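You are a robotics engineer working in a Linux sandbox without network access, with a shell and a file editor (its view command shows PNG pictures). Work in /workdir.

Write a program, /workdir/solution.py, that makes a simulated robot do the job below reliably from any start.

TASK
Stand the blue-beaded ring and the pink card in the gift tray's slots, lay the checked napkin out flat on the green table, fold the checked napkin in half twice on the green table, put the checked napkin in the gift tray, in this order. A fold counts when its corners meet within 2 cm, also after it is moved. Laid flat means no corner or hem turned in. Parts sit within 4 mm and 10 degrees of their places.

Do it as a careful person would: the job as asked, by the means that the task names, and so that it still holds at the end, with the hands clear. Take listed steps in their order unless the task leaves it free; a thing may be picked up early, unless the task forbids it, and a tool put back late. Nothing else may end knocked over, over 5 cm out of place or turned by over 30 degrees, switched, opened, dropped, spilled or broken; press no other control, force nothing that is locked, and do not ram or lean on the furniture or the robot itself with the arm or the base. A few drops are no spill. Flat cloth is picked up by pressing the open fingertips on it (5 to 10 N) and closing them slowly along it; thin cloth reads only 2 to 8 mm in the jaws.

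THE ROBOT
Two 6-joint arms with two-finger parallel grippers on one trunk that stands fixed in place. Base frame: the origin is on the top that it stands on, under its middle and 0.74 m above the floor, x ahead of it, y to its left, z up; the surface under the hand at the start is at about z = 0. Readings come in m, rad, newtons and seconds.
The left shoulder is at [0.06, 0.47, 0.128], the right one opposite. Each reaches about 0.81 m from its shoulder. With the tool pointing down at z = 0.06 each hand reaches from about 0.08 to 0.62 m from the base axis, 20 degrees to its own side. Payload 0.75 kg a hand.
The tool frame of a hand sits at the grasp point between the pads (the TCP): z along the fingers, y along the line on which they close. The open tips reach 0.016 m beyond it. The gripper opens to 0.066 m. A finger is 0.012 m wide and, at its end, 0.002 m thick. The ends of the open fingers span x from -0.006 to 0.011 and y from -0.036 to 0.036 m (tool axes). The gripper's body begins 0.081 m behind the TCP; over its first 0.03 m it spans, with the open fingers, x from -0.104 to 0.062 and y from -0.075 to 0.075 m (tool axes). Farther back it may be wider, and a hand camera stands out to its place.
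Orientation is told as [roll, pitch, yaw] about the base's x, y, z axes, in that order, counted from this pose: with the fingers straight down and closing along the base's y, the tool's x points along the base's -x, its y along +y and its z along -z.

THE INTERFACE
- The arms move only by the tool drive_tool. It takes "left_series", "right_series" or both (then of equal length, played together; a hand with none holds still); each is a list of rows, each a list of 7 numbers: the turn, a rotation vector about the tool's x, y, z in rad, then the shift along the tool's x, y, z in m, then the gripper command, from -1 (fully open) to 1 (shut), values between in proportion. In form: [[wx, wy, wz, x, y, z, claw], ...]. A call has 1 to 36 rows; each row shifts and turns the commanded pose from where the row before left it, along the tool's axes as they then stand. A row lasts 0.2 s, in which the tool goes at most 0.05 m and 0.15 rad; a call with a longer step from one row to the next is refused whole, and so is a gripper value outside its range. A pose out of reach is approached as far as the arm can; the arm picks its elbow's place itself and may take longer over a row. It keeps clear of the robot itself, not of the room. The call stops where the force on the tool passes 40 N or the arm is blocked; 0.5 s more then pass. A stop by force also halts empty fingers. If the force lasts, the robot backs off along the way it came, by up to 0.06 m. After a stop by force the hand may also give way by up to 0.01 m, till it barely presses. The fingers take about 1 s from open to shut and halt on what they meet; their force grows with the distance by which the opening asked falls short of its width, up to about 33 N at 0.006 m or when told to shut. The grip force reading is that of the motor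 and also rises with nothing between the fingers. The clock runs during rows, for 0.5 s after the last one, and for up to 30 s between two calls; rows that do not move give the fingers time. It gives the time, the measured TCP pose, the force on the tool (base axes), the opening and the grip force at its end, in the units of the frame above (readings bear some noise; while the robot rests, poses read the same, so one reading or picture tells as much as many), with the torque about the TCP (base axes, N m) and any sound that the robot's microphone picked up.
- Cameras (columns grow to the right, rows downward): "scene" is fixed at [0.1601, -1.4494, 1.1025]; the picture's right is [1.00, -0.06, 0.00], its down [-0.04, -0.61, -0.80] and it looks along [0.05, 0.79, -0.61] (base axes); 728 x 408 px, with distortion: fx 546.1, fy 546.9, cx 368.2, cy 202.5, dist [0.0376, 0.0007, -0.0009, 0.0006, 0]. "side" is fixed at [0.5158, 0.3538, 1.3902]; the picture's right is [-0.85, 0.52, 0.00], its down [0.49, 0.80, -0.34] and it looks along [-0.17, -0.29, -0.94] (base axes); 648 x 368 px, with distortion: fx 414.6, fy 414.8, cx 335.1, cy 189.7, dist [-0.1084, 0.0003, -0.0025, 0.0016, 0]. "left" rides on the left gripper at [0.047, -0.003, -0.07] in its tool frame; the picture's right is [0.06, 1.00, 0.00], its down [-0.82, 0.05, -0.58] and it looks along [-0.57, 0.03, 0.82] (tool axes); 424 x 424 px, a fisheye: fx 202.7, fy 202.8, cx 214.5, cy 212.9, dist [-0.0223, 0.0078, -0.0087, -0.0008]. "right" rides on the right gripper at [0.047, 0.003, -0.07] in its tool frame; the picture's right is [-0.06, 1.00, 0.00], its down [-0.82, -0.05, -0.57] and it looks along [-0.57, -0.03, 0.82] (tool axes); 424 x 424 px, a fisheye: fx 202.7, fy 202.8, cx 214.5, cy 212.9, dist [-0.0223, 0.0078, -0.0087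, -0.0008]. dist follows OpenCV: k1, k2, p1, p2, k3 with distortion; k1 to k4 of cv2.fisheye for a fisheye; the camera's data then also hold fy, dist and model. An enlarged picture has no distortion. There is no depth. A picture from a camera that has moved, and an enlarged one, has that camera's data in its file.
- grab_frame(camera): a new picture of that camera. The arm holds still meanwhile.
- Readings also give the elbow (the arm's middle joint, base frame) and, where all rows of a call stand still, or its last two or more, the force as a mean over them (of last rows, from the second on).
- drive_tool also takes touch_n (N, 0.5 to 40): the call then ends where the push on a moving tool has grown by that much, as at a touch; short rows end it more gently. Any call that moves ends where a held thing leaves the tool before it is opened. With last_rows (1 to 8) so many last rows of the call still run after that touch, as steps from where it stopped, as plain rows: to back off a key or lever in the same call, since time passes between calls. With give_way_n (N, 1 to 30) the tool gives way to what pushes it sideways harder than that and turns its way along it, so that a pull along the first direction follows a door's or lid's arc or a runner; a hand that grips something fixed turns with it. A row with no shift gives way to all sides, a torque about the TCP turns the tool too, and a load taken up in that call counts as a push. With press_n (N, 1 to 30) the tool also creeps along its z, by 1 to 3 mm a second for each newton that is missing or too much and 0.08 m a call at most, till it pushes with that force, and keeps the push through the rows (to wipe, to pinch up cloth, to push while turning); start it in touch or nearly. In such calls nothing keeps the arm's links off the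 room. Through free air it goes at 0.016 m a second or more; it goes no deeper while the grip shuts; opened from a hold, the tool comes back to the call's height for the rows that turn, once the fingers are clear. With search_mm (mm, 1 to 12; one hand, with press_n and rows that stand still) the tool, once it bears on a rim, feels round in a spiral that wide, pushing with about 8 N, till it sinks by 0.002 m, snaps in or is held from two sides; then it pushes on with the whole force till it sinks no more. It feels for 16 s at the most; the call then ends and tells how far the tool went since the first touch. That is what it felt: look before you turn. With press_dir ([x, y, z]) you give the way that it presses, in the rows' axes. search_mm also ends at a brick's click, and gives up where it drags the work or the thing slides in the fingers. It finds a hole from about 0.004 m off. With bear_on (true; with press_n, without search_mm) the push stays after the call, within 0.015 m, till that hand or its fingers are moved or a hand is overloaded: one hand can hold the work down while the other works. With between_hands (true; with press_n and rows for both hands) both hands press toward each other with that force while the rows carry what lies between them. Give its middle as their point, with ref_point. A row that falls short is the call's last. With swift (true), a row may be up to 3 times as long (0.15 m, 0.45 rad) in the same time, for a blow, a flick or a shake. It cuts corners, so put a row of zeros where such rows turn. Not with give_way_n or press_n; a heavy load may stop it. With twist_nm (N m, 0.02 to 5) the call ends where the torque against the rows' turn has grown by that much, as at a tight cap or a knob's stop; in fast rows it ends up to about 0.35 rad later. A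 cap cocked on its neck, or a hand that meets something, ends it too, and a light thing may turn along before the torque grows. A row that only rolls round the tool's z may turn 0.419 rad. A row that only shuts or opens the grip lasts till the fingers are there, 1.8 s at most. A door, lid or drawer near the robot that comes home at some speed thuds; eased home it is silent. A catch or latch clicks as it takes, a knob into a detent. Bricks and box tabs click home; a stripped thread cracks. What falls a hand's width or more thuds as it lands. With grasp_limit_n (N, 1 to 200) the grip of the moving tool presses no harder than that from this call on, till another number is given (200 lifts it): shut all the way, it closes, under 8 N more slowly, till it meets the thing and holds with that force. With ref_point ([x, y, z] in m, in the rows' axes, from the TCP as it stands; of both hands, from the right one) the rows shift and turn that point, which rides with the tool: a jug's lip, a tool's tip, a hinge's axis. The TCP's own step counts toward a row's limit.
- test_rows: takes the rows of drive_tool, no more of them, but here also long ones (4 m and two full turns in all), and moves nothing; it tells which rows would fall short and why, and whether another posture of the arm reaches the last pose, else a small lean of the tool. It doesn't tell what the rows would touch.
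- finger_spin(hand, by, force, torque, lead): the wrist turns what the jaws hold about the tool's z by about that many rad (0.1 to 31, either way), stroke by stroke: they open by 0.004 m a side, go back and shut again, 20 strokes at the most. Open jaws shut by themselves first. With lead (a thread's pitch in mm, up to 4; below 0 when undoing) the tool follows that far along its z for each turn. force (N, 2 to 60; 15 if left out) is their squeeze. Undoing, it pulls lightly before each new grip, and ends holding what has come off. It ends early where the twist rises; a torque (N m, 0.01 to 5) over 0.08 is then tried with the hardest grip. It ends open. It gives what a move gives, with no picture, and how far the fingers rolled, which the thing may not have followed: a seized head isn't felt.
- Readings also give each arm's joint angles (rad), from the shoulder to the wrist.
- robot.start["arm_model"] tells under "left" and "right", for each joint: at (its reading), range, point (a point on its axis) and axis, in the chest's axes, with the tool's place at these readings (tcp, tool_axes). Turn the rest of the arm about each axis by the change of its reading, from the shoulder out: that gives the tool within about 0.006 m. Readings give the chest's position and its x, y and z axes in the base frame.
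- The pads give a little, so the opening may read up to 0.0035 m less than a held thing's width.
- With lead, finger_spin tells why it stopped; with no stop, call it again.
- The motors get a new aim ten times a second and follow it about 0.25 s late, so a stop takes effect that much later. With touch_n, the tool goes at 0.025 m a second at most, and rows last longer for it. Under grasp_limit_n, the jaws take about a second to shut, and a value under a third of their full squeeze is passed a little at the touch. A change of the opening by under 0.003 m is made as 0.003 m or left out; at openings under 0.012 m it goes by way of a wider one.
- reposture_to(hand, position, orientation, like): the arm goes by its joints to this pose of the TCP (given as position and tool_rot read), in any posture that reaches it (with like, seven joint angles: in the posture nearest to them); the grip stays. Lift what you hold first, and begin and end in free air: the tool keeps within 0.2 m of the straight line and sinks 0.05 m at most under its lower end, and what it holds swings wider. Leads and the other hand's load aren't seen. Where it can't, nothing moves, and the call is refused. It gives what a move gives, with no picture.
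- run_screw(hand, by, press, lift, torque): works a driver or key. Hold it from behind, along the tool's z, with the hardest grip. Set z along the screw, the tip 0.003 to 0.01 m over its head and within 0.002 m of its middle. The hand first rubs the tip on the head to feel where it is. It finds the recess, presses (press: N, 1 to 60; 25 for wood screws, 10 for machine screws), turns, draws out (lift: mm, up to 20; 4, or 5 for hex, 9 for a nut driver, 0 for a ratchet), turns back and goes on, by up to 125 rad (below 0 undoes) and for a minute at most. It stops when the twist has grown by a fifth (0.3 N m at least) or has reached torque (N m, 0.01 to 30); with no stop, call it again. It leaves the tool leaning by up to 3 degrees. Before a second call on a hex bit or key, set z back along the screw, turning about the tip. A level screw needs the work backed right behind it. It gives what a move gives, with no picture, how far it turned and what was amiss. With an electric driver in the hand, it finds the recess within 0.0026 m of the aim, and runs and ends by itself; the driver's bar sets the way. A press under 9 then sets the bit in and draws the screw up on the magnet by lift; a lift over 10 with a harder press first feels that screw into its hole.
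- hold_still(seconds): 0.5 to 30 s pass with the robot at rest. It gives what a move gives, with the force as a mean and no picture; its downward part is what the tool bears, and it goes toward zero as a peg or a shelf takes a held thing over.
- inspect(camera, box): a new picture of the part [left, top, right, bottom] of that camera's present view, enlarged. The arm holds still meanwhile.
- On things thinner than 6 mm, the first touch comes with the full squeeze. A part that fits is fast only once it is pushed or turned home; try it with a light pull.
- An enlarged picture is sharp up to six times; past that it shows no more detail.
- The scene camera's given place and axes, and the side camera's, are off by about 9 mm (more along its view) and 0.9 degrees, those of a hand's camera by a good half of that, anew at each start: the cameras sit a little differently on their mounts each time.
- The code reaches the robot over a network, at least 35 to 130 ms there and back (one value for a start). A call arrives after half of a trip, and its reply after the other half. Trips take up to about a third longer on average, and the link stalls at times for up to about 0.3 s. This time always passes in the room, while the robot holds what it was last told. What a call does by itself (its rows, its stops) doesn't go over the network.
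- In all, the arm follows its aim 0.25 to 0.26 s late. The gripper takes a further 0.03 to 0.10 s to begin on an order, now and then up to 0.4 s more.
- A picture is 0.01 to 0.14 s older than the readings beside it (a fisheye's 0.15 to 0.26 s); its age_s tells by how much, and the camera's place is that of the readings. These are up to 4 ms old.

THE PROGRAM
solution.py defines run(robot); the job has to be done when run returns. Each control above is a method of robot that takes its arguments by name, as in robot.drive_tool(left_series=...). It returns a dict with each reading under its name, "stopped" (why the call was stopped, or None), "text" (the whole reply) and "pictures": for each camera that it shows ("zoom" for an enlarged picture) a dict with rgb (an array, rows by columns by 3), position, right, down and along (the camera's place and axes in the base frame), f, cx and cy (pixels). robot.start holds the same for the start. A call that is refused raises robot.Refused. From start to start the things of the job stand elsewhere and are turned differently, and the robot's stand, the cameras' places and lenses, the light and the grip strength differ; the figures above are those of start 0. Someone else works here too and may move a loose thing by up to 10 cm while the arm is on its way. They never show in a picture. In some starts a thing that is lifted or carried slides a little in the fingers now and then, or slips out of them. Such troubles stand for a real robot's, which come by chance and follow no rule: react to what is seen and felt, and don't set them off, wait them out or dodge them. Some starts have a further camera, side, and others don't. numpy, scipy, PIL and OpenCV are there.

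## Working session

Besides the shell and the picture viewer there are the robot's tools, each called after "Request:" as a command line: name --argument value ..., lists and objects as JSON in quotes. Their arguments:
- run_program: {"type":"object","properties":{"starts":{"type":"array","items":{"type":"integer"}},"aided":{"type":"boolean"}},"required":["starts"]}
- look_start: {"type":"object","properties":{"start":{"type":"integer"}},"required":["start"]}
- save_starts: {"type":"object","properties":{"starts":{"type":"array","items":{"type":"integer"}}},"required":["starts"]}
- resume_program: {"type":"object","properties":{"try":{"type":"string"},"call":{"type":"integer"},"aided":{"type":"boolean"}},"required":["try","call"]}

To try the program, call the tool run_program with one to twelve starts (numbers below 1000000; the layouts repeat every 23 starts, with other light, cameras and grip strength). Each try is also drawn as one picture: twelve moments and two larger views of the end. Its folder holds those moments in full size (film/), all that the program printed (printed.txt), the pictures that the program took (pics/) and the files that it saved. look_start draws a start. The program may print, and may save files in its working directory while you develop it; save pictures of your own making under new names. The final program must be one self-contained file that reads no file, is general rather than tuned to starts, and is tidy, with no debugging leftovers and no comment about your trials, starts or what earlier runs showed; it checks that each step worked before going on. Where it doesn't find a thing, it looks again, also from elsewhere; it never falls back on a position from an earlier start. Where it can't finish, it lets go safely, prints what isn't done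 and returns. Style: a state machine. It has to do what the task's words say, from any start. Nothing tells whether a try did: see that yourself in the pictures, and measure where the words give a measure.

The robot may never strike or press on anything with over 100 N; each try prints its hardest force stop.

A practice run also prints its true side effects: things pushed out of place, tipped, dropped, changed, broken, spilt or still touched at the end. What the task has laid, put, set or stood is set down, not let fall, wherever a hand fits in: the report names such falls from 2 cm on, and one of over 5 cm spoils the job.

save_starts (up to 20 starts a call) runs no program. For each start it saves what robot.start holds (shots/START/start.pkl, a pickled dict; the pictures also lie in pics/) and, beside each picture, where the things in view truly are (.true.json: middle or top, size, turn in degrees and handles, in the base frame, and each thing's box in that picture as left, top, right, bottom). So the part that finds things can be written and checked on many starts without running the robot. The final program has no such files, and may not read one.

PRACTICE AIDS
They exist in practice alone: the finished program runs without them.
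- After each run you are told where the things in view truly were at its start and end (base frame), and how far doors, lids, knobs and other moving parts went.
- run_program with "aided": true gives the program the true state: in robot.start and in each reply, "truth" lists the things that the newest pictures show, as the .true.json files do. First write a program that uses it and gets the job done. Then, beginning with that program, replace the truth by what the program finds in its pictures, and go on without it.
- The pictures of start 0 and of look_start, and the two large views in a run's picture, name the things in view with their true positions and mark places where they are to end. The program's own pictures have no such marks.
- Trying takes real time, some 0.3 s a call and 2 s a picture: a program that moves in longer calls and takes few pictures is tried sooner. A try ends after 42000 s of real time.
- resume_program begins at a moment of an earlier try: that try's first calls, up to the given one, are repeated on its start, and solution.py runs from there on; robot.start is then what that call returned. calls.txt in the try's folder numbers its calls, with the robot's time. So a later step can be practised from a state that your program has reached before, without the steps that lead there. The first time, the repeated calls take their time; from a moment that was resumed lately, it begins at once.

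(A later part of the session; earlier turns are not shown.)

```bash
cd /workdir; cat src/g_cloth.py
```

```text
from f_map import *

# ---------------------------------------------------------------------------- handling the napkin

HOVER = 0.08
TOUCH = 0.005               # height of fingertips that just touch the cloth
DEEP_BITE = 0.048           # the jaws' opening for a pinch through all layers
FOLD_BITE = 0.054           # and for one in which a finger pushes an edge up against the other one
BENCH = np.array([0.34, 0.0, 0.0])                      # where both hands work with ease
WORK = Box(np.array([0.38, 0.01, 0.0]), 0.0, (0.52, 0.42), 1.0)     # what the napkin sweeps over
SCOOP = 0.95                # lean of the fingers when one of them slips under an edge
# The arc of the second fold: how far the hand is short of the far hem, its height, and the share of its lean that is left.
PAGE_ARC = [(0.253, 0.07, 0.68), (0.211, 0.122, 0.42), (0.16, 0.139, 0.2), (0.083, 0.117, 0), (0.048, 0.058, 0), (0.033, 0.017, 0)]
V = {}  # dev

# The left hand's poses at its pinch and raised, the way out from the spine, the right hand's way in and its joint angles.
Clasp = namedtuple("Clasp", "pin raised outward entry q")

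# For the flat, the halved and the quartered napkin: the ranges of its long and its short sides, how far its outline
# may stray from them, and how far it may stay from their corners.
OUTLINES = [([(0.33, 0.36), (0.33, 0.36)], 0.007, 0.008),
            ([(0.33, 0.354), (0.16, 0.18)], 0.0055, 0.014),
            ([(0.16, 0.184), (0.155, 0.184)], 0.005, 0.015)]


def overview(body, centre):
    """Look at the table round a point, with each hand that gets near enough."""
    postures, lookers = {arm: arm.parked for arm in body.arms}, []
    for arm in body.arms:
        poses, costs = [], []
        for out, aside, z in itertools.product((0, 0.05, 0.1, 0.17, 0.25, 0.35), (0.14, 0.2), (0.3, 0.34)):
            near = at_height(centre, z) + arm.side * aside * Y
            tip = near + out * unit(at_height(arm.shoulder - near, 0))
            aim = at_height(centre, 0) + arm.side * 0.05 * Y - tip
            poses.append(Pose(tip, attitude(bearing(tip - arm.shoulder), np.arctan2(norm(aim[:2]), z), bearing(aim))))
            costs.append(2 * norm(aim[:2]))
        for choice in body.ranked(arm, poses, costs):
            if body.clearance({**postures, arm: choice.q}) > 0.02:
                postures[arm] = choice.q
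                lookers.append(arm)
                break
    body.travel(postures, widths=dict.fromkeys(body.arms, OPEN))
    return [body.look(arm) for arm in lookers]


def see_napkin(body, near):
    """The napkin from above. It is looked for round a point first, and then all over the table."""
    for place in (near, BENCH, BENCH + 0.33 * Y, BENCH - 0.33 * Y, BENCH - 0.25 * X):
        try:
            top = TopView(overview(body, place), body.room)
        except Unseen:
            continue
        if norm(top.middle - place) < 0.12 and top.hidden < 0.02:
            return top
        return TopView(overview(body, top.middle), body.room)
    raise Trouble("the napkin is nowhere to be seen")


def level_choices(body, arm, tip, yaws, costs):
    """Poses at a point that have both fingertips level, easiest first."""
    out = tip - arm.shoulder
    ways = [(Pose(tip, attitude(yaw, lean)), cost) for yaw, cost in zip(yaws, costs)
            for lean in np.arange(-0.75, 0.76, 0.15) if lean * np.cos(yaw - bearing(out)) > -0.2 or norm(out[:2]) < 0.45]
    return body.ranked(arm, *zip(*ways), skip=["bed"])


def pinch_choices(body, arm, grip, askew=(0, 0.25, -0.25)):
    turns = np.tile(askew, 2)
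    with arm.supposing(DEEP_BITE):
        return level_choices(body, arm, at_height(grip.p, TOUCH),
                             grip.across + np.repeat([0.5, -0.5], len(askew)) * np.pi + turns, 1.5 * np.abs(turns))


def compatible(body, choices):
    """A choice for each of one or two hands, such that the arms keep apart; with their cost, easiest first."""
    balls = {arm: [arm.balls(choice.q) for choice in choices[arm]] for arm in choices}
    sets = []
    for picks in itertools.product(*(zip(choices[arm], balls[arm]) for arm in choices)):
        chosen, hulls = zip(*picks)
        gap = gap_between(*hulls) - 0.012 if len(hulls) > 1 else 1.0
        if gap > 0:
            sets.append((sum(choice.cost for choice in chosen) + np.exp(-gap / 0.02), dict(zip(choices, chosen))))
    return sorted(sets, key=lambda option: option[0])


def hovering(arm, pose, height=HOVER):
    above = shifted(pose, height * Z)
    return above if arm.solve(above) is not None else arm.upright(above.p, yaw_of(pose.R))


def holds_cloth(arm):
    return arm.cargo is None and arm.width < 0.001 and arm.gap > 0.0007


def approach(body, poses, bite):
    """Take the hands to above these poses, any other hand out of the way."""
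    postures = {arm: arm.solve(hovering(arm, poses[arm])) if arm in poses else arm.parked for arm in body.arms}
    body.travel(postures, widths=dict.fromkeys(poses, bite))


def press(body, poses, force):
    """Lower the open fingertips onto the cloth at these poses."""
    body.move({arm: shifted(pose, 0.01 * Z) for arm, pose in poses.items()}, step=0.025, rest=1, skip=["bed"])
    body.move(poses, step=0.008, rest=1, free=False, skip=["bed"])
    body.bear_down(list(poses), force)
    LOG('press', poses)


def lift(body, arms, by=0.018):
    """Raise the shut jaws a little, and make sure that they hold the cloth."""
    for arm in arms:
        arm.push = np.zeros(3)
    body.move({arm: hovering(arm, arm.aim, by) for arm in arms}, step=0.004, free=False, skip=["bed", "arms"])
    LOG('lifted', arms)
    if not all(map(holds_cloth, arms)):
        raise Trouble("a pinch came up empty")


def before_nip(poses, bite, ways):
    return {arm: shifted(pose, bite / 2 * ways[arm]) for arm, pose in poses.items()} if ways else poses


def check_nip(body, choices, bite, ways):
    """Make sure that the hands have a way down to a pinch, and through it."""
    starts = before_nip({arm: choice.pose for arm, choice in choices.items()}, bite, ways)
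    with ExitStack() as stack:
        for arm in choices:
            stack.enter_context(arm.supposing(bite))
        body.plan({arm: [shifted(start, -0.004 * Z), shifted(start, 0.01 * Z), hovering(arm, start)] for arm, start in starts.items()},
                  {arm: choice.q for arm, choice in choices.items()}, 0.025, ["bed"] + ["arms"] * (len(choices) == 1))


def nip(body, poses, bite, ways=None):
    """Pinch the cloth at these poses; with ways, only the finger that lies toward its hand's way moves."""
    starts = before_nip(poses, bite, ways)
    approach(body, starts, bite)
    press(body, starts, 4)
    if ways:
        work_jaws(body, ways, 0.0)
    else:
        body.grip(dict.fromkeys(poses, 0.0), pace=0.006)
    LOG('shut', poses)


def pinch(body, poses, bite=BITE, ways=None):
    nip(body, poses, bite, ways)
    lift(body, list(poses))


def work_jaws(body, ways, width):
    """Open or shut the jaws, slowly; of each hand only the finger that lies toward its way moves."""
    count = max(1, int(max(abs(width - arm.width) for arm in ways) / 0.007))
    widths = {arm: np.linspace(arm.width, width, count + 1)[1:] for arm in ways}
    paths = {arm: [shifted(arm.aim, way * (w - arm.width) / 2) for w in widths[arm]] for arm, way in ways.items()}
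    plans = body.plan(paths, {arm: arm.goal for arm in ways}, skip=["bed"])
    body.play({arm: list(zip(plans[arm], widths[arm])) for arm in ways}, free=False)


def withdraw(body, arms, width=None):
    """Raise the hands off the cloth: straight up, or else back along their fingers or toward their shoulders."""
    for arm in arms:
        arm.push = np.zeros(3)
    for clear in (hovering, lambda arm, pose: backed(pose, HOVER),
                  lambda arm, pose: shifted(pose, HOVER * Z + 0.04 * unit(arm.shoulder - pose.p)),
                  lambda arm, pose: arm.upright(pose.p + HOVER * Z, yaw_of(pose.R), 0.4)):
        try:
            return body.follow({arm: [shifted(arm.aim, 0.015 * Z), clear(arm, shifted(arm.aim, 0.005 * Z))] for arm in arms},
                               step=0.025, skip=["bed"], widths=width and dict.fromkeys(arms, width))
        except NoWay:
            continue
    raise NoWay("the hands can't be raised")


def release(body, arms):
    body.grip(dict.fromkeys(arms, DEEP_BITE), pace=0.008)
    withdraw(body, arms)


def lean_of(pose):
    """The lean that attitude() takes to give a pose with level fingertips."""
    return np.arctan2(pose.R[:, 2] @ heading(yaw_of(pose.R)), -pose.R[2, 2])


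def slide(body, grips, goal, turn, height=TOUCH, widen=0.0):
    """Press the open fingertips on the cloth, and slide it along the table till their middle is at a goal.

    On the way the hands turn round their middle, and move apart by a share of their distance."""
    middle = np.mean([grip.p for grip in grips.values()], axis=0)

    def tip(arm, t):
        return at_height(middle + t * (goal - middle) + (1 + t * widen) * rot(t * turn * Z) @ (grips[arm].p - middle), height)

    for _, firsts in compatible(body, {arm: pinch_choices(body, arm, grip)[:12] for arm, grip in grips.items()})[:16]:
        yaws = {arm: yaw_of(first.pose.R) for arm, first in firsts.items()}
        for _, lasts in compatible(body, {arm: level_choices(body, arm, tip(arm, 1), [yaws[arm] + turn], [0.0]) for arm in grips})[:2]:
            paths = {arm: [Pose(tip(arm, t), attitude(yaws[arm] + t * turn, (1 - t) * lean_of(firsts[arm].pose) + t * lean_of(last.pose)))
                           for t in np.linspace(0, 1, 7)] for arm, last in lasts.items()}
            try:
                body.plan(paths, {arm: first.q for arm, first in firsts.items()}, skip=["arms"] * (len(grips) == 1))
            except NoWay:
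                continue
            starts = {arm: path[0] for arm, path in paths.items()}
            approach(body, starts, DEEP_BITE if len(grips) > 1 else OPEN)
            press(body, starts, 4)
            body.follow({arm: [shifted(pose, (arm.aim.p[2] - height) * Z) for pose in path[1:]] for arm, path in paths.items()},
                        step=0.012, free=False)
            LOG('slid')
            return withdraw(body, list(grips))
    raise NoWay("the hands can't slide the napkin there")


def lower_cloth(body, arms):
    """Bring hands that hold the cloth down to the table: straight down, or else toward the bench."""
    for other in set(body.arms) - set(arms):
        body.travel({other: other.parked})
    offset = at_height(BENCH - np.mean([arm.pose.p for arm in arms], axis=0), 0)
    for share in (0.0, 0.5, 1.0):
        try:
            return body.move({arm: arm.upright(at_height(arm.pose.p + share * offset, 0.015), yaw_of(arm.pose.R), 0.3)
                              for arm in arms}, step=0.025, free=False, skip=["bed"])
        except NoWay:
            continue


def carried(ways, least=0.0, spacing=0.08):
    """Upright poses along equally long lists of points and yaws, one list for each arm."""
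    paths = {arm: [] for arm in ways}
    for k in range(len(next(iter(ways.values()))) - 1):
        count = int(max(norm(way[k + 1][0] - way[k][0]) for way in ways.values()) / spacing) + 1
        for arm, way in ways.items():
            (a, u), (b, v) = way[k:k + 2]
            paths[arm] += [arm.upright(a + (b - a) * t, u + (v - u) * t, least) for t in np.arange(1, count + 1) / count]
    return paths


def staleness(point, used):
    """How near a point is to places where pinches led nowhere."""
    return sum(np.exp(-(norm((point - other)[:2]) / 0.035) ** 2) for other in used)


def trail_lines(body, arm):
    """Where the far corner of a trailed napkin may come to lie, and the way it is trailed; best first."""
    x, y, angle = np.array(list(itertools.product(np.arange(0.2, 0.56, 0.03), np.arange(-0.12, 0.13, 0.03),
                                                  np.arange(0, 2 * np.pi, 0.15)))).T
    tails, alongs = np.c_[x, y, 0 * x], np.c_[np.cos(angle), np.sin(angle), 0 * x]
    covered = (tails[:, None] + np.array([0, 0.13, 0.13, 0.28, 0.28, 0.45])[:, None] * alongs[:, None]
               + np.array([0, 0.11, -0.11, 0.07, -0.07, 0])[:, None] * np.cross(Z, alongs)[:, None])
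    cost = (20 * np.maximum(0.035 - body.room.distance(covered).min(1), 0)
            + 8 * np.maximum(norm((covered[:, -1] - arm.shoulder)[:, :2]) - 0.58, 0)
            + 8 * np.maximum(norm((tails - arm.shoulder)[:, :2]) - 0.55, 0)
            + 8 * np.maximum(0.15 - covered[..., 0].min(1), 0) + 4 * norm(tails + 0.08 * alongs - [0.31, 0, 0]))
    return [(tails[i], alongs[i]) for i in np.argsort(cost)[:3]]


def plan_trail(body, top, used):
    """A pinch, and a path that lifts the napkin by it and trails it out across the table."""
    lines = {arm: trail_lines(body, arm) for arm in body.arms}
    for corner in sorted(top.corners(), key=lambda corner: 0.15 * staleness(corner.p - 0.04 * corner.outward, used)
                         - norm(corner.p - top.middle) - 0.1 * corner.true):
        grips = (Grip(corner.p - bite * corner.outward, bearing(corner.outward) + turn)
                 for bite in np.arange(0.03, 0.09, 0.004) for turn in (np.pi / 2, 0))
        grip = next(filter(top.has_room, grips), None)
        for arm in sorted(body.arms, key=lambda arm: norm(corner.p - arm.shoulder) - 0.2 * arm.side) if grip else ():
            for choice, (tail, along) in itertools.product(pinch_choices(body, arm, grip)[:6], lines[arm]):
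                yaw = yaw_of(choice.pose.R)
                last = yaw + wrap(bearing(along) - bearing(corner.outward))
                over = at_height((grip.p + top.middle) / 2, 0.2)
                way = [(at_height(grip.p, 0.03), yaw), (over, yaw), (at_height(top.middle, 0.47), (3 * yaw + last) / 4),
                       (at_height(tail - 0.03 * along, 0.49), last), (at_height(tail + 0.03 * along, 0.4), last),
                       (at_height(tail + 0.4 * along, 0.03), last), (at_height(tail + 0.43 * along, TOUCH + 0.003), last)]
                path = carried({arm: way})
                try:
                    body.plan(path, {arm: choice.q}, 0.08, skip=["arms", "bed"])
                    return {arm: choice.pose}, path
                except NoWay:
                    continue
    raise Trouble("no corner of the napkin is within reach")


class Lay:
    """Lifts the napkin by two points and lays it down behind the hands, which come down by a run toward the point edge.

    So much cloth as hang is below them, and is dragged from its first touch on. In a neat lay they end with
    their fingertips level."""

    def __init__(self, body, choices, middle, turn, edge, hang, run, neat=True, lengthwise=False):
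        self.body, self.edge, self.ahead, self.neat = body, edge, unit(run), neat
        self.poses = {arm: choice.pose for arm, choice in choices.items()}
        self.ways = lengthwise and outward(self.poses)
        check_nip(body, choices, DEEP_BITE, self.ways)
        left, right = (self.poses[arm].p for arm in body.arms)
< truncated lines 292-300 >
...hang), (0.42, 0.68 * hang), (0.2, 0.025 + 0.27 * hang))]
        plans = body.plan(self.abreast(self.up, self.span), {arm: choice.q for arm, choice in choices.items()}, 0.033)
        self.descent(self.span, {arm: plan[-1] for arm, plan in plans.items()})

    def abreast(self, stops, span):
        """Paths of both hands, a span apart, through a list of their middle and the bearing from right to left."""
        return carried({arm: [(middle + arm.side * span / 2 * heading(angle), self.yaws[arm] + angle)
                              for middle, angle in stops] for arm in self.body.arms}, np.interp(span, (0.16, 0.28), (0.55, 0.0)))

    def descent(self, span, starts):
        """Joint angles that lay the cloth down, and leave room for a stroke ahead."""
        body = self.body
        if not self.neat:
            return body.plan(self.abreast(self.down + [(self.edge + 0.018 * Z, self.square)], span), starts, 0.028)
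        ends = {arm: level_choices(body, arm, self.edge + (TOUCH + 0.001) * Z + arm.side * span / 2 * heading(self.square),
                                   [self.yaws[arm] + self.square], [0.0]) for arm in body.arms}
        for _, choices in compatible(body, ends)[:4]:
            paths = self.abreast(self.down, span)
            for arm, choice in choices.items():
                paths[arm] += [shifted(choice.pose, z * Z + by * self.ahead) for by, z in ((-0.015, 0.022), (0.004, 0.01), (0, 0))]
            try:
                plans = body.plan(paths, starts, 0.028)
                body.plan({arm: [shifted(path[-1], 0.04 * self.ahead)] for arm, path in paths.items()},
                          {arm: plan[-1] for arm, plan in plans.items()})
                return plans
            except NoWay:
                continue
        raise NoWay("the hands can't lay the napkin down there")

    def apart(self):
        return norm(self.body.left.pose.p - self.body.right.pose.p)

    def draw_taut(self, slack):
        """Part the hands by so much, or till the cloth holds them back; returns the span to keep."""
        for span in np.arange(self.span + 0.014, self.span + slack, 0.014):
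            self.body.follow(self.abreast(self.up[-1:] * 2, span), step=0.004, free=False)
            if span - self.apart() > 0.008:
                return self.apart()
        return self.span + slack

    def run(self, slack=0.002):
        body = self.body
        body.follow(self.abreast(self.up, self.span), step=0.033, rest=1)
        taut = self.draw_taut(slack)
        LOG('taut', self.span, taut, self)
        for span in (taut, (taut + self.span) / 2, self.span):
            try:
                body.run(self.descent(span, {arm: arm.goal for arm in body.arms}), rest=1, free=False)
                LOG('laid')
                return
            except NoWay:
                continue
        raise NoWay("the hands can't lay the napkin down there")


def first_lay(options):
    """The cheapest of several lays, given by cost and arguments, that the arms can carry out; or None."""
    for _, arguments in sorted(options, key=lambda option: option[0])[:20]:
        try:
            return Lay(*arguments)
        except NoWay:
            continue
    return None


def plan_spread(body, hem, middle, flip):
    """A lay by a hem, with either hand at either of its ends; or None. With flip, the napkin's other face comes up."""
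    options, neat = [], hem.lengthwise and norm(hem.grips[0].p - hem.grips[1].p) > 0.24 and not flip
    grips = [grip._replace(p=grip.p + hem.lengthwise * BITE / 2 * heading(grip.across)) for grip in hem.grips]
    for ends in (grips, grips[::-1]):
        turn = wrap(np.pi / 2 - bearing(ends[0].p - ends[1].p))
        ahead = (1 if flip else -1) * np.sign(X @ rot(turn * Z) @ hem.inward) * X
        if abs(turn) < 2.1:
            pairs = compatible(body, {arm: pinch_choices(body, arm, grip, [0] if neat else (0, 0.25, -0.25))[:14]
                                      for arm, grip in zip(body.arms, ends)})
            way = (0.35 * X + 0.145 * ahead, 0.28 + 0.02 * ahead[0], 0.41 * ahead, neat, hem.lengthwise)
            options += [(cost + 0.3 * abs(turn) - ahead[0], (body, choices, middle, turn, *way)) for cost, choices in pairs[:10]]
    return first_lay(options)


def outward(poses):
    """For each of two hands, the way along its jaws that leads from the other one."""
    middle = np.mean([pose.p for pose in poses.values()], axis=0)
    return {arm: pose.R[:, 1] * np.sign(pose.R[:, 1] @ (pose.p - middle)) for arm, pose in poses.items()}


def spread(body, lay, hem):
    """Lift the napkin by a hem, draw it taut and lay it out.

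    After a neat lay, the outer fingers smooth the pinched corners out as the jaws open."""
    pinch(body, lay.poses, BITE, lay.ways)
    lay.run(max(SIDE + 0.008 - hem.length, 0.004) if hem.lengthwise and lay.span > 0.24 else 1.1 * SIDE - lay.span)
    if not lay.neat:
        return release(body, body.arms)
    body.bear_down(body.arms, 4)
    work_jaws(body, outward({arm: arm.aim for arm in body.arms}), BITE)
    LOG('cloth', 'opened')
    body.move({arm: shifted(arm.aim, 0.02 * lay.ahead) for arm in body.arms}, step=0.008, free=False)
    withdraw(body, body.arms)


def fold_grips(corners, along, inset):
    """Grips at the middles of those two sides of the napkin that run about along a direction."""
    k = np.argmax(np.abs(unit(np.roll(corners, -1, 0) - corners)[:2] @ along))
    a, b, c, d = np.roll(corners, -k, 0)
    first, second = (a + b) / 2, (c + d) / 2
    inward = unit(second - first)
    return [Grip(first + inset * inward, bearing(b - a)), Grip(second - inset * inward, bearing(c - d))]


def lay_fold(body, lay, stroke):
    """Lift the pinched napkin so that it hangs in halves, and lay it down so.

    The rear fingers stay put as the jaws open, and then stroke the fold over."""
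    lay.run()
    body.settle({arm: shifted(arm.aim, 0.003 * Z) for arm in body.arms}, 0.0015, 1)
    work_jaws(body, dict.fromkeys(body.arms, -X), 0.03)
    LOG('cloth', 'opened')
    body.move({arm: shifted(arm.aim, -stroke * X) for arm in body.arms}, step=0.008, free=False)
    LOG('stroked')
    withdraw(body, body.arms)


def fold_first(body, corners):
    """Fold the flat napkin by the middles of two sides; its open edge comes to face away from the robot."""
    options, grips = [], fold_grips(corners + 0.002 * X, X, 0.013)
    for ends in (grips, grips[::-1]):
        turn = wrap(np.pi / 2 - bearing(ends[0].p - ends[1].p), np.pi)
        pairs = compatible(body, {arm: pinch_choices(body, arm, grip, [0])[:14] for arm, grip in zip(body.arms, ends)})
        options += [(cost + 5 * x, (body, choices, corners.mean(0), turn, x * X, 0.146, -0.27 * X))
                    for cost, choices in pairs[:3] for x in (0.24, 0.27)]
    lay = first_lay(options)
    if lay is None:
        raise NoWay("the napkin can't be folded where it lies")
    pinch(body, lay.poses, DEEP_BITE)
    lay_fold(body, lay, 0.03)


def rolled(way, roll, skew, sense):
    """Tool axes whose jaws close in the upright plane of a way; the fingers lean along it by roll, to its left by skew."""
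    return rot(-roll * np.cross(Z, way)) @ rot(skew * way) @ attitude(bearing(way) + sense * np.pi / 2)


def edge_of(corners, facing):
    """The ends of the napkin's side that about faces a way, the left one first as seen from outside."""
    return [corners[np.argmax(corners @ (facing + side * np.cross(facing, Z)))] for side in (1, -1)]


def clasps(body, corners, way, skews, layers):
    """Ways to clasp the folded napkin by the middle of the edge where a way enters it, easiest first.

    The spine lies to the left of the way."""
    (left, right), (spine, loose) = body.arms, edge_of(corners, -way)
    across = unit(loose - spine)
    way = np.cross(Z, across)

    def point(along, inset, z):
        return at_height(spine + along * way + inset * across, z)

    def scooping(R, along, z):
        """The right hand's pose that has its lower fingertip at a place."""
        return Pose(point(along, 0.1, z) + OPEN / 2 * R[:, 1] * np.sign(R[2, 1]), R)

    turns = [rot(-0.035 * layers * way) @ attitude(bearing(way) + turn, lean, bearing(way))
             for turn in (0, np.pi) for lean in (0, 0.2, -0.2, -0.4)]
    pins = body.ranked(left, [Pose(point(0.025, 0.035, TOUCH + 0.0005 * layers), R) for R in turns])
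    for _, pin, q in pins[:2]:
        raised = [Pose(at_height(pin.p + 0.02 * way + 0.02 * across, 0.05), rot(-skew * way) @ pin.R) for skew in (0.15, 0.3, 0.5)]
        ways = list(itertools.product(skews, (1, -1)))
        entries = [scooping(rolled(way, SCOOP, *lean), 0.02, 0.007) for lean in ways]
        with left.supposing(0.0), right.supposing(OPEN):
            pairs = compatible(body, {left: body.ranked(left, raised), right: body.ranked(right, entries)})
        for _, choices in pairs[:12]:
            R = choices[right].pose.R
            entry = [scooping(R, -0.012, 0.047), scooping(R, -0.012, 0.007), choices[right].pose]
            try:
                body.plan({left: [shifted(pin, -FOLD_BITE / 2 * across), pin, choices[left].pose]}, {left: q}, skip=["arms"])
                body.plan({right: entry}, {right: choices[right].q}, skip=["arms"])
                yield Clasp(pin, choices[left].pose, -across, entry, choices[right].q)
            except NoWay:
                continue


def clasp(body, plan):
    """Take an edge with all its layers as they lie: the left hand raises it, and the right one gets a finger under it."""
    left, right = body.arms
    LOG('page', [np.round(p.R[:, 2], 1).tolist() + [round(float(p.R[0, 0]), 1)] for p in [plan.pin, plan.raised, plan.entry[2]]])
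    nip(body, {left: plan.pin}, FOLD_BITE, {left: plan.outward})
    LOG('cloth', 'nipped')
    left.push = np.zeros(3)
    body.move({left: plan.raised}, step=0.008, free=False)
    LOG('lifted', [left])
    LOG('cloth', 'pinched')
    if not holds_cloth(left):
        raise Trouble("a pinch came up empty")
    body.travel({right: right.solve(plan.entry[0], plan.q)}, widths={right: OPEN})
    body.move({right: plan.entry[1]}, step=0.015, rest=1)
    body.move({right: plan.entry[2]}, step=0.008, rest=1, free=False)
    body.grip({right: 0.0}, pace=0.009)
    LOG('cloth', 'clasped')
    body.grip({left: 0.03}, pace=0.01)
    body.move({left: backed(left.aim, 0.06)}, step=0.02, skip=["arms"])
    body.travel({left: left.parked})
    LOG('cloth', 'alone')
    if not holds_cloth(right):
        raise Trouble("the clasp missed the edge")


def jaw_toward(arm, way):
    """The way along a hand's jaws that is nearer to this one."""
    return arm.aim.R[:, 1] * np.sign(arm.aim.R[:, 1] @ way)


def plan_turn(body, corners, way):
    """A clasp of the halved napkin's near hem, and the arc on which the right hand lays that hem on the far one."""
    right, (spine, loose), options = body.right, edge_of(corners, way)[::-1], []
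    end = spine + 0.092 * unit(loose - spine)
    for plan in itertools.islice(clasps(body, corners, way, (0.2, 0.3, 0.4, 0.5), 2), 12):
        upright = rot(SCOOP * np.cross(Z, way)) @ plan.entry[-1].R
        ends = [(3 * roll + 2 * twist, roll, twist) for roll in (-0.2, 0.0, 0.1, 0.2, 0.3) for twist in (0, 0.1, 0.2, 0.3)]
        for cost, roll, twist in sorted(ends):
            arc = [Pose(at_height(end - short * way, z),
                        rot(-(roll + rest * (SCOOP - roll)) * np.cross(Z, way)) @ rot((1 - rest) * twist * way) @ upright)
                   for short, z, rest in PAGE_ARC]
            beyond = shifted(arc[-1], 0.035 * way)
            if right.solve(beyond) is not None:
                try:
                    body.plan({right: arc + [beyond]}, {right: plan.q}, 0.015, ["arms"])
                    options.append((cost + 0.02 * len(options), plan, arc))
                except NoWay:
                    pass
                break
    if not options:
        raise NoWay("the napkin can't be folded where it lies")
    return min(options, key=lambda option: option[0])[1:]


def fold_second(body, corners, facing):
    """Turn one end of the halved napkin, whose open edge faces a way, over onto the other one.

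    The rear finger stays put as the jaws open, and then strokes the hem over."""
    right, way = body.right, np.cross(Z, facing)
    plan, arc = plan_turn(body, corners, way)
    clasp(body, plan)
    body.follow({right: arc}, step=0.015, rest=1, free=False)
    LOG('cloth', 'turned')
    work_jaws(body, {right: jaw_toward(right, way)}, 0.03)
    body.move({right: shifted(right.aim, 0.015 * way)}, step=0.008, free=False)
    LOG('cloth', 'stroked')
    withdraw(body, [right])


def folds_of(quad):
    """How often the napkin is folded in half, to judge by its outline; None if that fits no neat fold."""
    pairs = sorted((quad.sides[::2], quad.sides[1::2]), key=lambda pair: -pair.sum())
    for folds, (ranges, strays, cuts) in enumerate(OUTLINES):
        if quad.strays < strays and quad.cuts.max() < cuts and all(
                low < pair.min() and pair.max() < high for pair, (low, high) in zip(pairs, ranges)):
            return folds
    return None


def has_ear(quad):
    """Whether the napkin lies open but for a tucked corner."""
    return folds_of(quad._replace(cuts=quad.cuts / 5)) == 0 and folds_of(quad) is None


def lies_in(top, bed):
    """Whether the folded napkin lies within the tray's bed, no larger than it was."""
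    size = cv2.minAreaRect(top.outline[:, :2].astype(np.float32))[1]
    return box_distance(bed._replace(top=1.0), top.outline).max() < -0.002 and 0.11 < min(size) and max(size) < 0.19


def stow(body, corners, facing, bed):
    """Clasp the folded napkin by its last fold, which faces the tray, and draw it over the rim onto the bed."""
    right, forward = body.right, heading(bed.yaw - np.pi / 2)
    turn = rot(wrap(bearing(forward) - bearing(facing)) * Z)
    for plan in clasps(body, corners, -facing, (0.0, -0.15, -0.3, 0.15), 4):
        start = plan.entry[-1]
        aside = (start.p - corners.mean(0)) @ np.cross(Z, facing) * np.cross(Z, forward)
        path = [shifted(start, 0.02 * facing + 0.02 * Z)] + [
            Pose(at_height(bed.centre + aside + along * forward, z), rot(raised * np.cross(Z, -forward)) @ turn @ start.R)
            for along, z, raised in ((-0.12, 0.06, 0.1), (-0.03, 0.055, 0.3), (0.05, 0.035, 0.45), (0.062, 0.026, 0.45))]
        try:
            with right.supposing(0.02):
                body.plan({right: path}, {right: plan.q}, skip=["arms", "bed"])
        except NoWay:
            continue
        clasp(body, plan)
        body.follow({right: path}, step=0.02, rest=1, free=False, skip=["bed"])
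        LOG('cloth', 'drawn')
        work_jaws(body, {right: jaw_toward(right, forward)}, 0.02)
        LOG('cloth', 'opened')
        body.move({right: backed(right.aim, 0.07)}, step=0.012, skip=["bed"])
        return
    raise NoWay("the folded napkin can't be brought to the tray from there")
```

```bash
cd /workdir; sed -n 286,304p src/g_cloth.py; cat src/i_job.py
```

```text
    def __init__(self, body, choices, middle, turn, edge, hang, run, neat=True, lengthwise=False):
        self.body, self.edge, self.ahead, self.neat = body, edge, unit(run), neat
        self.poses = {arm: choice.pose for arm, choice in choices.items()}
        self.ways = lengthwise and outward(self.poses)
        check_nip(body, choices, DEEP_BITE, self.ways)
        left, right = (self.poses[arm].p for arm in body.arms)
        self.span, angle, start = norm(left - right), bearing(left - right), (left + right) / 2
        self.yaws = {arm: yaw_of(pose.R) - angle for arm, pose in self.poses.items()}
        self.square, high = angle + turn, 1.25 * hang + 0.025
        aloft = at_height(edge - 0.5 * run, high)
        self.up = [(start + 0.02 * Z, angle), (at_height((start + middle) / 2, 0.5 * hang), angle),
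                   (at_height((middle + aloft) / 2, high - 0.05), angle + turn / 2), (aloft, self.square)]
        self.down = self.up[-1:] + [(at_height(edge - share * run, z), self.square) for share, z in (
            (0.88, high), (0.96, high - 0.01), (0.99, high - 0.025), (1.0, hang + 0.035), (0.985, hang + 0.029),
            (0.95, hang + 0.023), (0.89, hang + 0.013), (0.65, 0.9 * hang), (0.42, 0.68 * hang), (0.2, 0.025 + 0.27 * hang))]
        plans = body.plan(self.abreast(self.up, self.span), {arm: choice.q for arm, choice in choices.items()}, 0.033)
        self.descent(self.span, {arm: plan[-1] for arm, plan in plans.items()})

    def abreast(self, stops, span):
from h_parts import *

# ---------------------------------------------------------------------------- the job

BENCH_SIDE = np.array([0.19, 0.26, 0.0])        # round here the things are looked for first

# A state may be entered so often, a search in vain counting thrice. After a trouble in it, the job goes on in
# its fallback state.
State = namedtuple("State", "visits fallback")
STATES = {"survey": State(3, "survey"),
          "ring": State(14, "ring"),
          "card": State(10, "card"),
          "check_card": State(5, "check_card"),
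          "stand_back": State(5, "stand_back"),
          "clear_table": State(4, "clear_table"),
          "inspect_napkin": State(70, "inspect_napkin"),
          "flatten": State(45, "inspect_napkin"),
          "first_fold": State(10, "inspect_napkin"),
          "place_napkin": State(30, "inspect_napkin"),
          "second_fold": State(8, "inspect_napkin"),
          "stow_napkin": State(6, "inspect_napkin"),
          "block_back": State(5, "block_back")}
STEPS = ["stand the ring in its slot", "stand the card in its slot", "lay the napkin out flat",
         "fold the napkin twice", "put the napkin in the tray"]


class Job:
    """The job as a state machine. Each state is a method that does a step and returns the next state."""

    def __init__(self, robot):
        self.body = Body(robot)
        self.room, self.left, self.right = self.body.room, self.body.left, self.body.right
        self.visits = Counter()
        self.done = 0               # of the STEPS
        self.unsure = set()         # things to look for anew before they are handled
        self.tray = None            # its x, y and yaw
        self.napkin = BENCH         # where it was last seen or laid
        self.top = None             # its last view
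        self.folds = 0              # begun since it last lay flat
        self.facing = X             # the way that its open edge faces, or else its last fold
        self.used = []              # places of the last pinches
        self.ears = 0               # lays with this face up that left a corner tucked in

    def run(self, state="survey"):
        while state and self.visits[state] < STATES[state].visits:
            self.visits[state] += 1
            LOG('state', state)
            try:
                state = getattr(self, state)()
            except (Trouble, self.body.robot.Refused) as trouble:
                print(f"{state}: {trouble}")
                LOG('trouble', trouble)
                self.visits[state] += 2 * isinstance(trouble, Unseen)
                self.recover(trouble)
                state = STATES[state].fallback
        self.finish()

    # ------------------------------------------------------------------------ states

    def survey(self):
        """Calibrate the arms and their cameras on the table and the tray, and find the things."""
        body, room = self.body, self.room
        for arm in body.arms:
            body.synchronise(arm)
        pictures = survey(body, 0.02 * (self.visits["survey"] - 1))
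        tray = guess_tray(pictures)
        if tray is None:
            raise Trouble("the tray is not in view")
        table, tray, miss = calibrate(body.arms, pictures, tray)
        LOG('calibrated', table, tray, miss)
        if miss > 0.6:
            raise Trouble("the pictures don't agree")
        room.table = table
        self.note_tray(tray)
        body.greens = {arm: np.median([p.green for p in pictures if p.arm is arm], axis=0) for arm in body.arms}
        pictures = [picture for picture in pictures if picture.arm is self.left]
        for name in ("ring", "full stand", "block"):
            frame = spot(room, name, pictures, BENCH_SIDE, 0.5)
            if frame is None:
                find(body, name, BENCH_SIDE)
            else:
                note_place(room, name, frame)
        room.boxes.pop("napkin", None)
        heap = TopView(pictures, room, 0.02)
        centre, size, degrees = cv2.minAreaRect(heap.outline[:, :2].astype(np.float32))
        self.napkin = heap.middle
        room.boxes["napkin"] = Box(at_height(centre, 0), np.radians(degrees), size, 0.08)
        return "ring"

    def ring(self):
        """One move of the ring: onto its foot, to the right hand, or into its slot."""
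        body, slot = self.body, self.slot("ring")
        frame, places = self.locate("ring"), hand_over_places(self.room, "ring")
        if has_fallen(frame):
            arms = sorted(body.arms, key=lambda arm: norm(frame.p - arm.shoulder))
            if not any(bring(body, arm, "fallen ring", places) for arm in arms):
                raise Trouble("the fallen ring is out of reach")
            return "ring"
        slot = None if self.is_far(frame) else slot_in(body, self.right, "ring", slot)
        if slot is None:
            if not any(bring(body, self.left, name, places) for name in ("ring", "cornered ring")):
                raise Trouble("the ring is out of reach")
            return "ring"
        seen = measure(body, self.right, "ring", shifted(slot, SLOT_FLOOR * Z), LOOSE)
        if seen is None:
            raise Trouble("the ring is not in its slot")
        note_place(self.room, "ring", seen)
        if not is_seated(seen, slot):
            return "ring"
        self.done = 1
        return "card"

    def card(self):
        """One move of the card: in its stand to the right hand, or from there into its slot."""
        body, slot = self.body, self.slot("card")
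        far = self.right.cargo is None and self.is_far(self.locate("card"))
        if not far and slot_in(body, self.right, "card", slot):
            return "check_card"
        if not bring(body, self.left, "full stand", hand_over_places(self.room, "stand")):
            nudge_stand(body, self.left)
        return "card"

    def check_card(self):
        slot = self.slot("card")
        seen = card_in_slot(self.body, self.right, slot)
        if seen is None:
            raise Unseen("the card is not in its slot")
        if not is_seated(seen, slot):
            retake_card(self.body, self.right, seen)
            return "card"
        self.done = 2
        return "stand_back"

    def stand_back(self):
        return "clear_table" if self.put_back("stand") else "stand_back"

    def clear_table(self):
        """Move the ring's block aside if the napkin would sweep over it."""
        self.unsure.add("block")
        frame = self.locate("block")
        if box_distance(WORK, rectangle(frame.p, bearing(frame.R[:, 0]), BLOCK.size, 0.0)).min() < 0.005:
            if not any(bring(self.body, arm, "block", places_aside(self.room, frame)) for arm in self.body.arms):
                raise Trouble("the block is out of reach")
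            return "clear_table"
        del self.room.boxes["napkin"]
        return "inspect_napkin"

    def inspect_napkin(self):
        """See how the napkin lies, and go on from there."""
        top = self.top = see_napkin(self.body, self.napkin)
        self.napkin, quad = top.middle, top.quad()
        folds = folds_of(quad)
        LOG('napkin', top, folds)
        if self.folds == 2 and lies_in(top, self.room.boxes["bed"]):
            self.done = 5
            return "block_back"
        if folds is None or folds > self.folds or box_distance(WORK, top.outline).max() > 0.1:
            self.done = 2
            return "flatten"
        self.done = 3 + folds // 2
        if folds == 0:
            return "first_fold"
        near, far = top.across(self.facing)
        self.facing, (centre, facing) = unit(near - far), self.station()
        if norm((near + far)[:2] / 2 - centre[:2]) > 0.022 * folds or norm(self.facing - facing) > 0.125 * folds:
            return "place_napkin"
        return "second_fold" if folds == 1 else "stow_napkin"

    def flatten(self):
        """Spread the napkin by the likeliest hem; if it lies in a heap or shows none, trail it out by a corner.

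        A corner that curls under tucks itself in at every lay, so then the napkin is turned over."""
        body, top, used = self.body, self.top, self.used
        self.folds, self.ears = 0, self.ears + has_ear(top.quad())
        flip = self.ears > 1
        hems = [hem._replace(merit=hem.merit - 0.3 * sum(staleness(grip.p, used) for grip in hem.grips))
                for hem in (top.hems() if self.visits["flatten"] > 1 else [])]
        for hem in sorted(hems, key=lambda hem: -hem.merit)[:10]:
            lay = hem.merit > 0.45 and plan_spread(body, hem, top.middle, flip)
            if lay:
                LOG('hem', hem)
                LOG('flip', flip)
                self.used = used[-4:] + [grip.p for grip in hem.grips]
                spread(body, lay, hem)
                self.used, self.napkin = [arm.pose.p for arm in body.arms], BENCH
                self.ears *= not flip
                return "inspect_napkin"
        poses, path = plan_trail(body, top, used)
        LOG('trail', poses)
        self.used = used[-4:] + [pose.p for pose in poses.values()]
        pinch(body, poses)
        self.napkin = BENCH
        body.follow(path, step=0.033, free=False, skip=["bed"])
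        release(body, list(poses))
        self.used, self.ears = [], 0
        return "inspect_napkin"

    def first_fold(self):
        self.folds = 0
        fold_first(self.body, self.top.quad().corners)
        self.folds, self.facing, self.napkin = 1, X, BENCH
        return "inspect_napkin"

    def place_napkin(self):
        """Slide the folded napkin round to where it is handy for its next step."""
        middle, (centre, facing) = np.mean(self.top.across(self.facing), axis=0), self.station()
        turn, along = wrap(bearing(facing) - bearing(self.facing)), np.cross(Z, self.facing)
        turn /= np.ceil(abs(turn) / 1.65)
        if self.folds == 1:
            along *= np.sign(along @ (Y + X))
            grips = {arm: Grip(middle + 0.11 * arm.side * along, bearing(along)) for arm in self.body.arms}
        else:
            grips = {self.right: Grip(middle, bearing(along))}
        slide(self.body, grips, centre, turn, TOUCH + 0.003 * self.folds)
        self.facing, self.napkin = rot(0.8 * turn * Z) @ self.facing, centre
        return "inspect_napkin"

    def second_fold(self):
        fold_second(self.body, self.top.quad().corners, self.facing)
        self.folds, self.facing = 2, np.cross(self.facing, Z)
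        self.napkin = self.napkin - 0.085 * self.facing
        return "inspect_napkin"

    def stow_napkin(self):
        self.note_tray(find_tray(self.body, self.tray))
        bed = self.room.boxes["bed"]
        stow(self.body, self.top.quad().corners, self.facing, bed)
        self.napkin = bed.centre
        return "inspect_napkin"

    def block_back(self):
        return None if self.put_back("block") else "block_back"

    # ------------------------------------------------------------------------ helpers of the states

    def note_tray(self, tray):
        self.tray = tray
        self.room.boxes.update({name: in_tray(tray, box) for name, box in TRAY_PARTS.items()})

    def slot(self, name):
        if "tray" in self.unsure:
            self.note_tray(find_tray(self.body, self.tray))
            self.unsure.remove("tray")
        return frame_of(in_tray(self.tray, SLOTTED[name]))

    def locate(self, name):
        """A thing's frame; after a trouble it is looked for anew."""
        place = ITEMS[name].place
        if place in self.unsure:
            find(self.body, name, self.room.frames[place].p)
            self.unsure.remove(place)
        return self.room.frames[place]

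    def is_far(self, frame):
        """Whether a thing is better brought nearer than taken by the right hand where it stands."""
        return norm((frame.p - self.right.shoulder)[:2]) > 0.6

    def is_home(self, name):
        home = self.room.homes.get(name)
        off = home and compose(inverse(home), self.room.frames[name])
        return home is None or (norm(off.p) < 0.043 and off.R[0, 0] > 0.94)

    def put_back(self, name):
        """Stand a block where it was first grasped, or as near as a hand gets; tells whether it is seen there."""
        if not self.is_home(name):
            self.locate(name)
            goals = places_near(self.room.homes[name])
            arm = next((arm for arm in self.body.arms if bring(self.body, arm, name, goals)), None)
            seen = arm and measure(self.body, arm, name, self.room.frames[name])
            if not seen:
                raise Trouble(f"the {name} is not back in its place")
            note_place(self.room, name, seen)
        return self.is_home(name)

    def station(self):
        """Where the folded napkin is to lie for its next step, and the way that it is to face."""
        bed = self.room.boxes["bed"]
        toward = heading(bed.yaw - np.pi / 2)
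        return (BENCH + [0.037, -0.055, 0], heading(-1.48)) if self.folds == 1 else (bed.centre - 0.36 * toward, toward)

    def attempt(self, action, *arguments):
        """Do something that may fail without further harm; tells whether it worked."""
        try:
            action(*arguments)
            return True
        except (Trouble, self.body.robot.Refused) as trouble:
            LOG('trouble', trouble)
            print(f"while letting go: {trouble}")
            return False

    def recover(self, trouble, keep_card=True):
        """Set down what the hands hold, and raise them. A card is kept, as it can't be picked off the table."""
        body = self.body
        self.unsure |= {"ring", "stand", "block"} | ({"tray"} if "slot" in str(trouble) else set())
        for arm in body.arms:
            if not isinstance(trouble, (Stopped, NoWay)):
                arm.push = np.zeros(3)
            if arm.cargo and (isinstance(trouble, Lost) or arm.gap < arm.cargo.grasp.width - 0.006):
                name, arm.cargo, frame = arm.cargo.name, None, compose(arm.pose, arm.cargo.held)
                if name != "card":
                    note_place(self.room, name, level(frame, 0.0))
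            if arm.cargo and not (keep_card and arm.cargo.name == "card"):
                self.attempt(carry, body, arm, hand_over_places(self.room, arm.cargo.name))
                self.attempt(put_down, body, arm)
        holders = [arm for arm in body.arms if holds_cloth(arm)]
        for arm in body.arms:
            if arm.cargo is None and arm not in holders and arm.pose.p[2] < 0.1:
                self.attempt(body.grip, {arm: max(arm.width, DEEP_BITE)})
                self.attempt(withdraw, body, [arm])
        if holders:
            self.napkin = at_height(holders[0].pose.p, 0)
            self.attempt(lower_cloth, body, holders)
            self.attempt(release, body, holders)

    def finish(self):
        """Let go, put back what was moved aside, clear the hands and tell what is not done."""
        if self.done < len(STEPS):
            self.recover(Trouble("giving up"), keep_card=False)
            for name in ("stand", "block") if self.done > 1 else ():
                self.attempt(self.put_back, name)
        self.attempt(self.body.travel, {arm: arm.parked for arm in self.body.arms})
        left = STEPS[self.done:] + [f"put the {name} back" for name in ("stand", "block") if not self.is_home(name)]
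        print("Not done: " + "; ".join(left) + "." if left else "All done.")


def run(robot):
    Job(robot).run()
```

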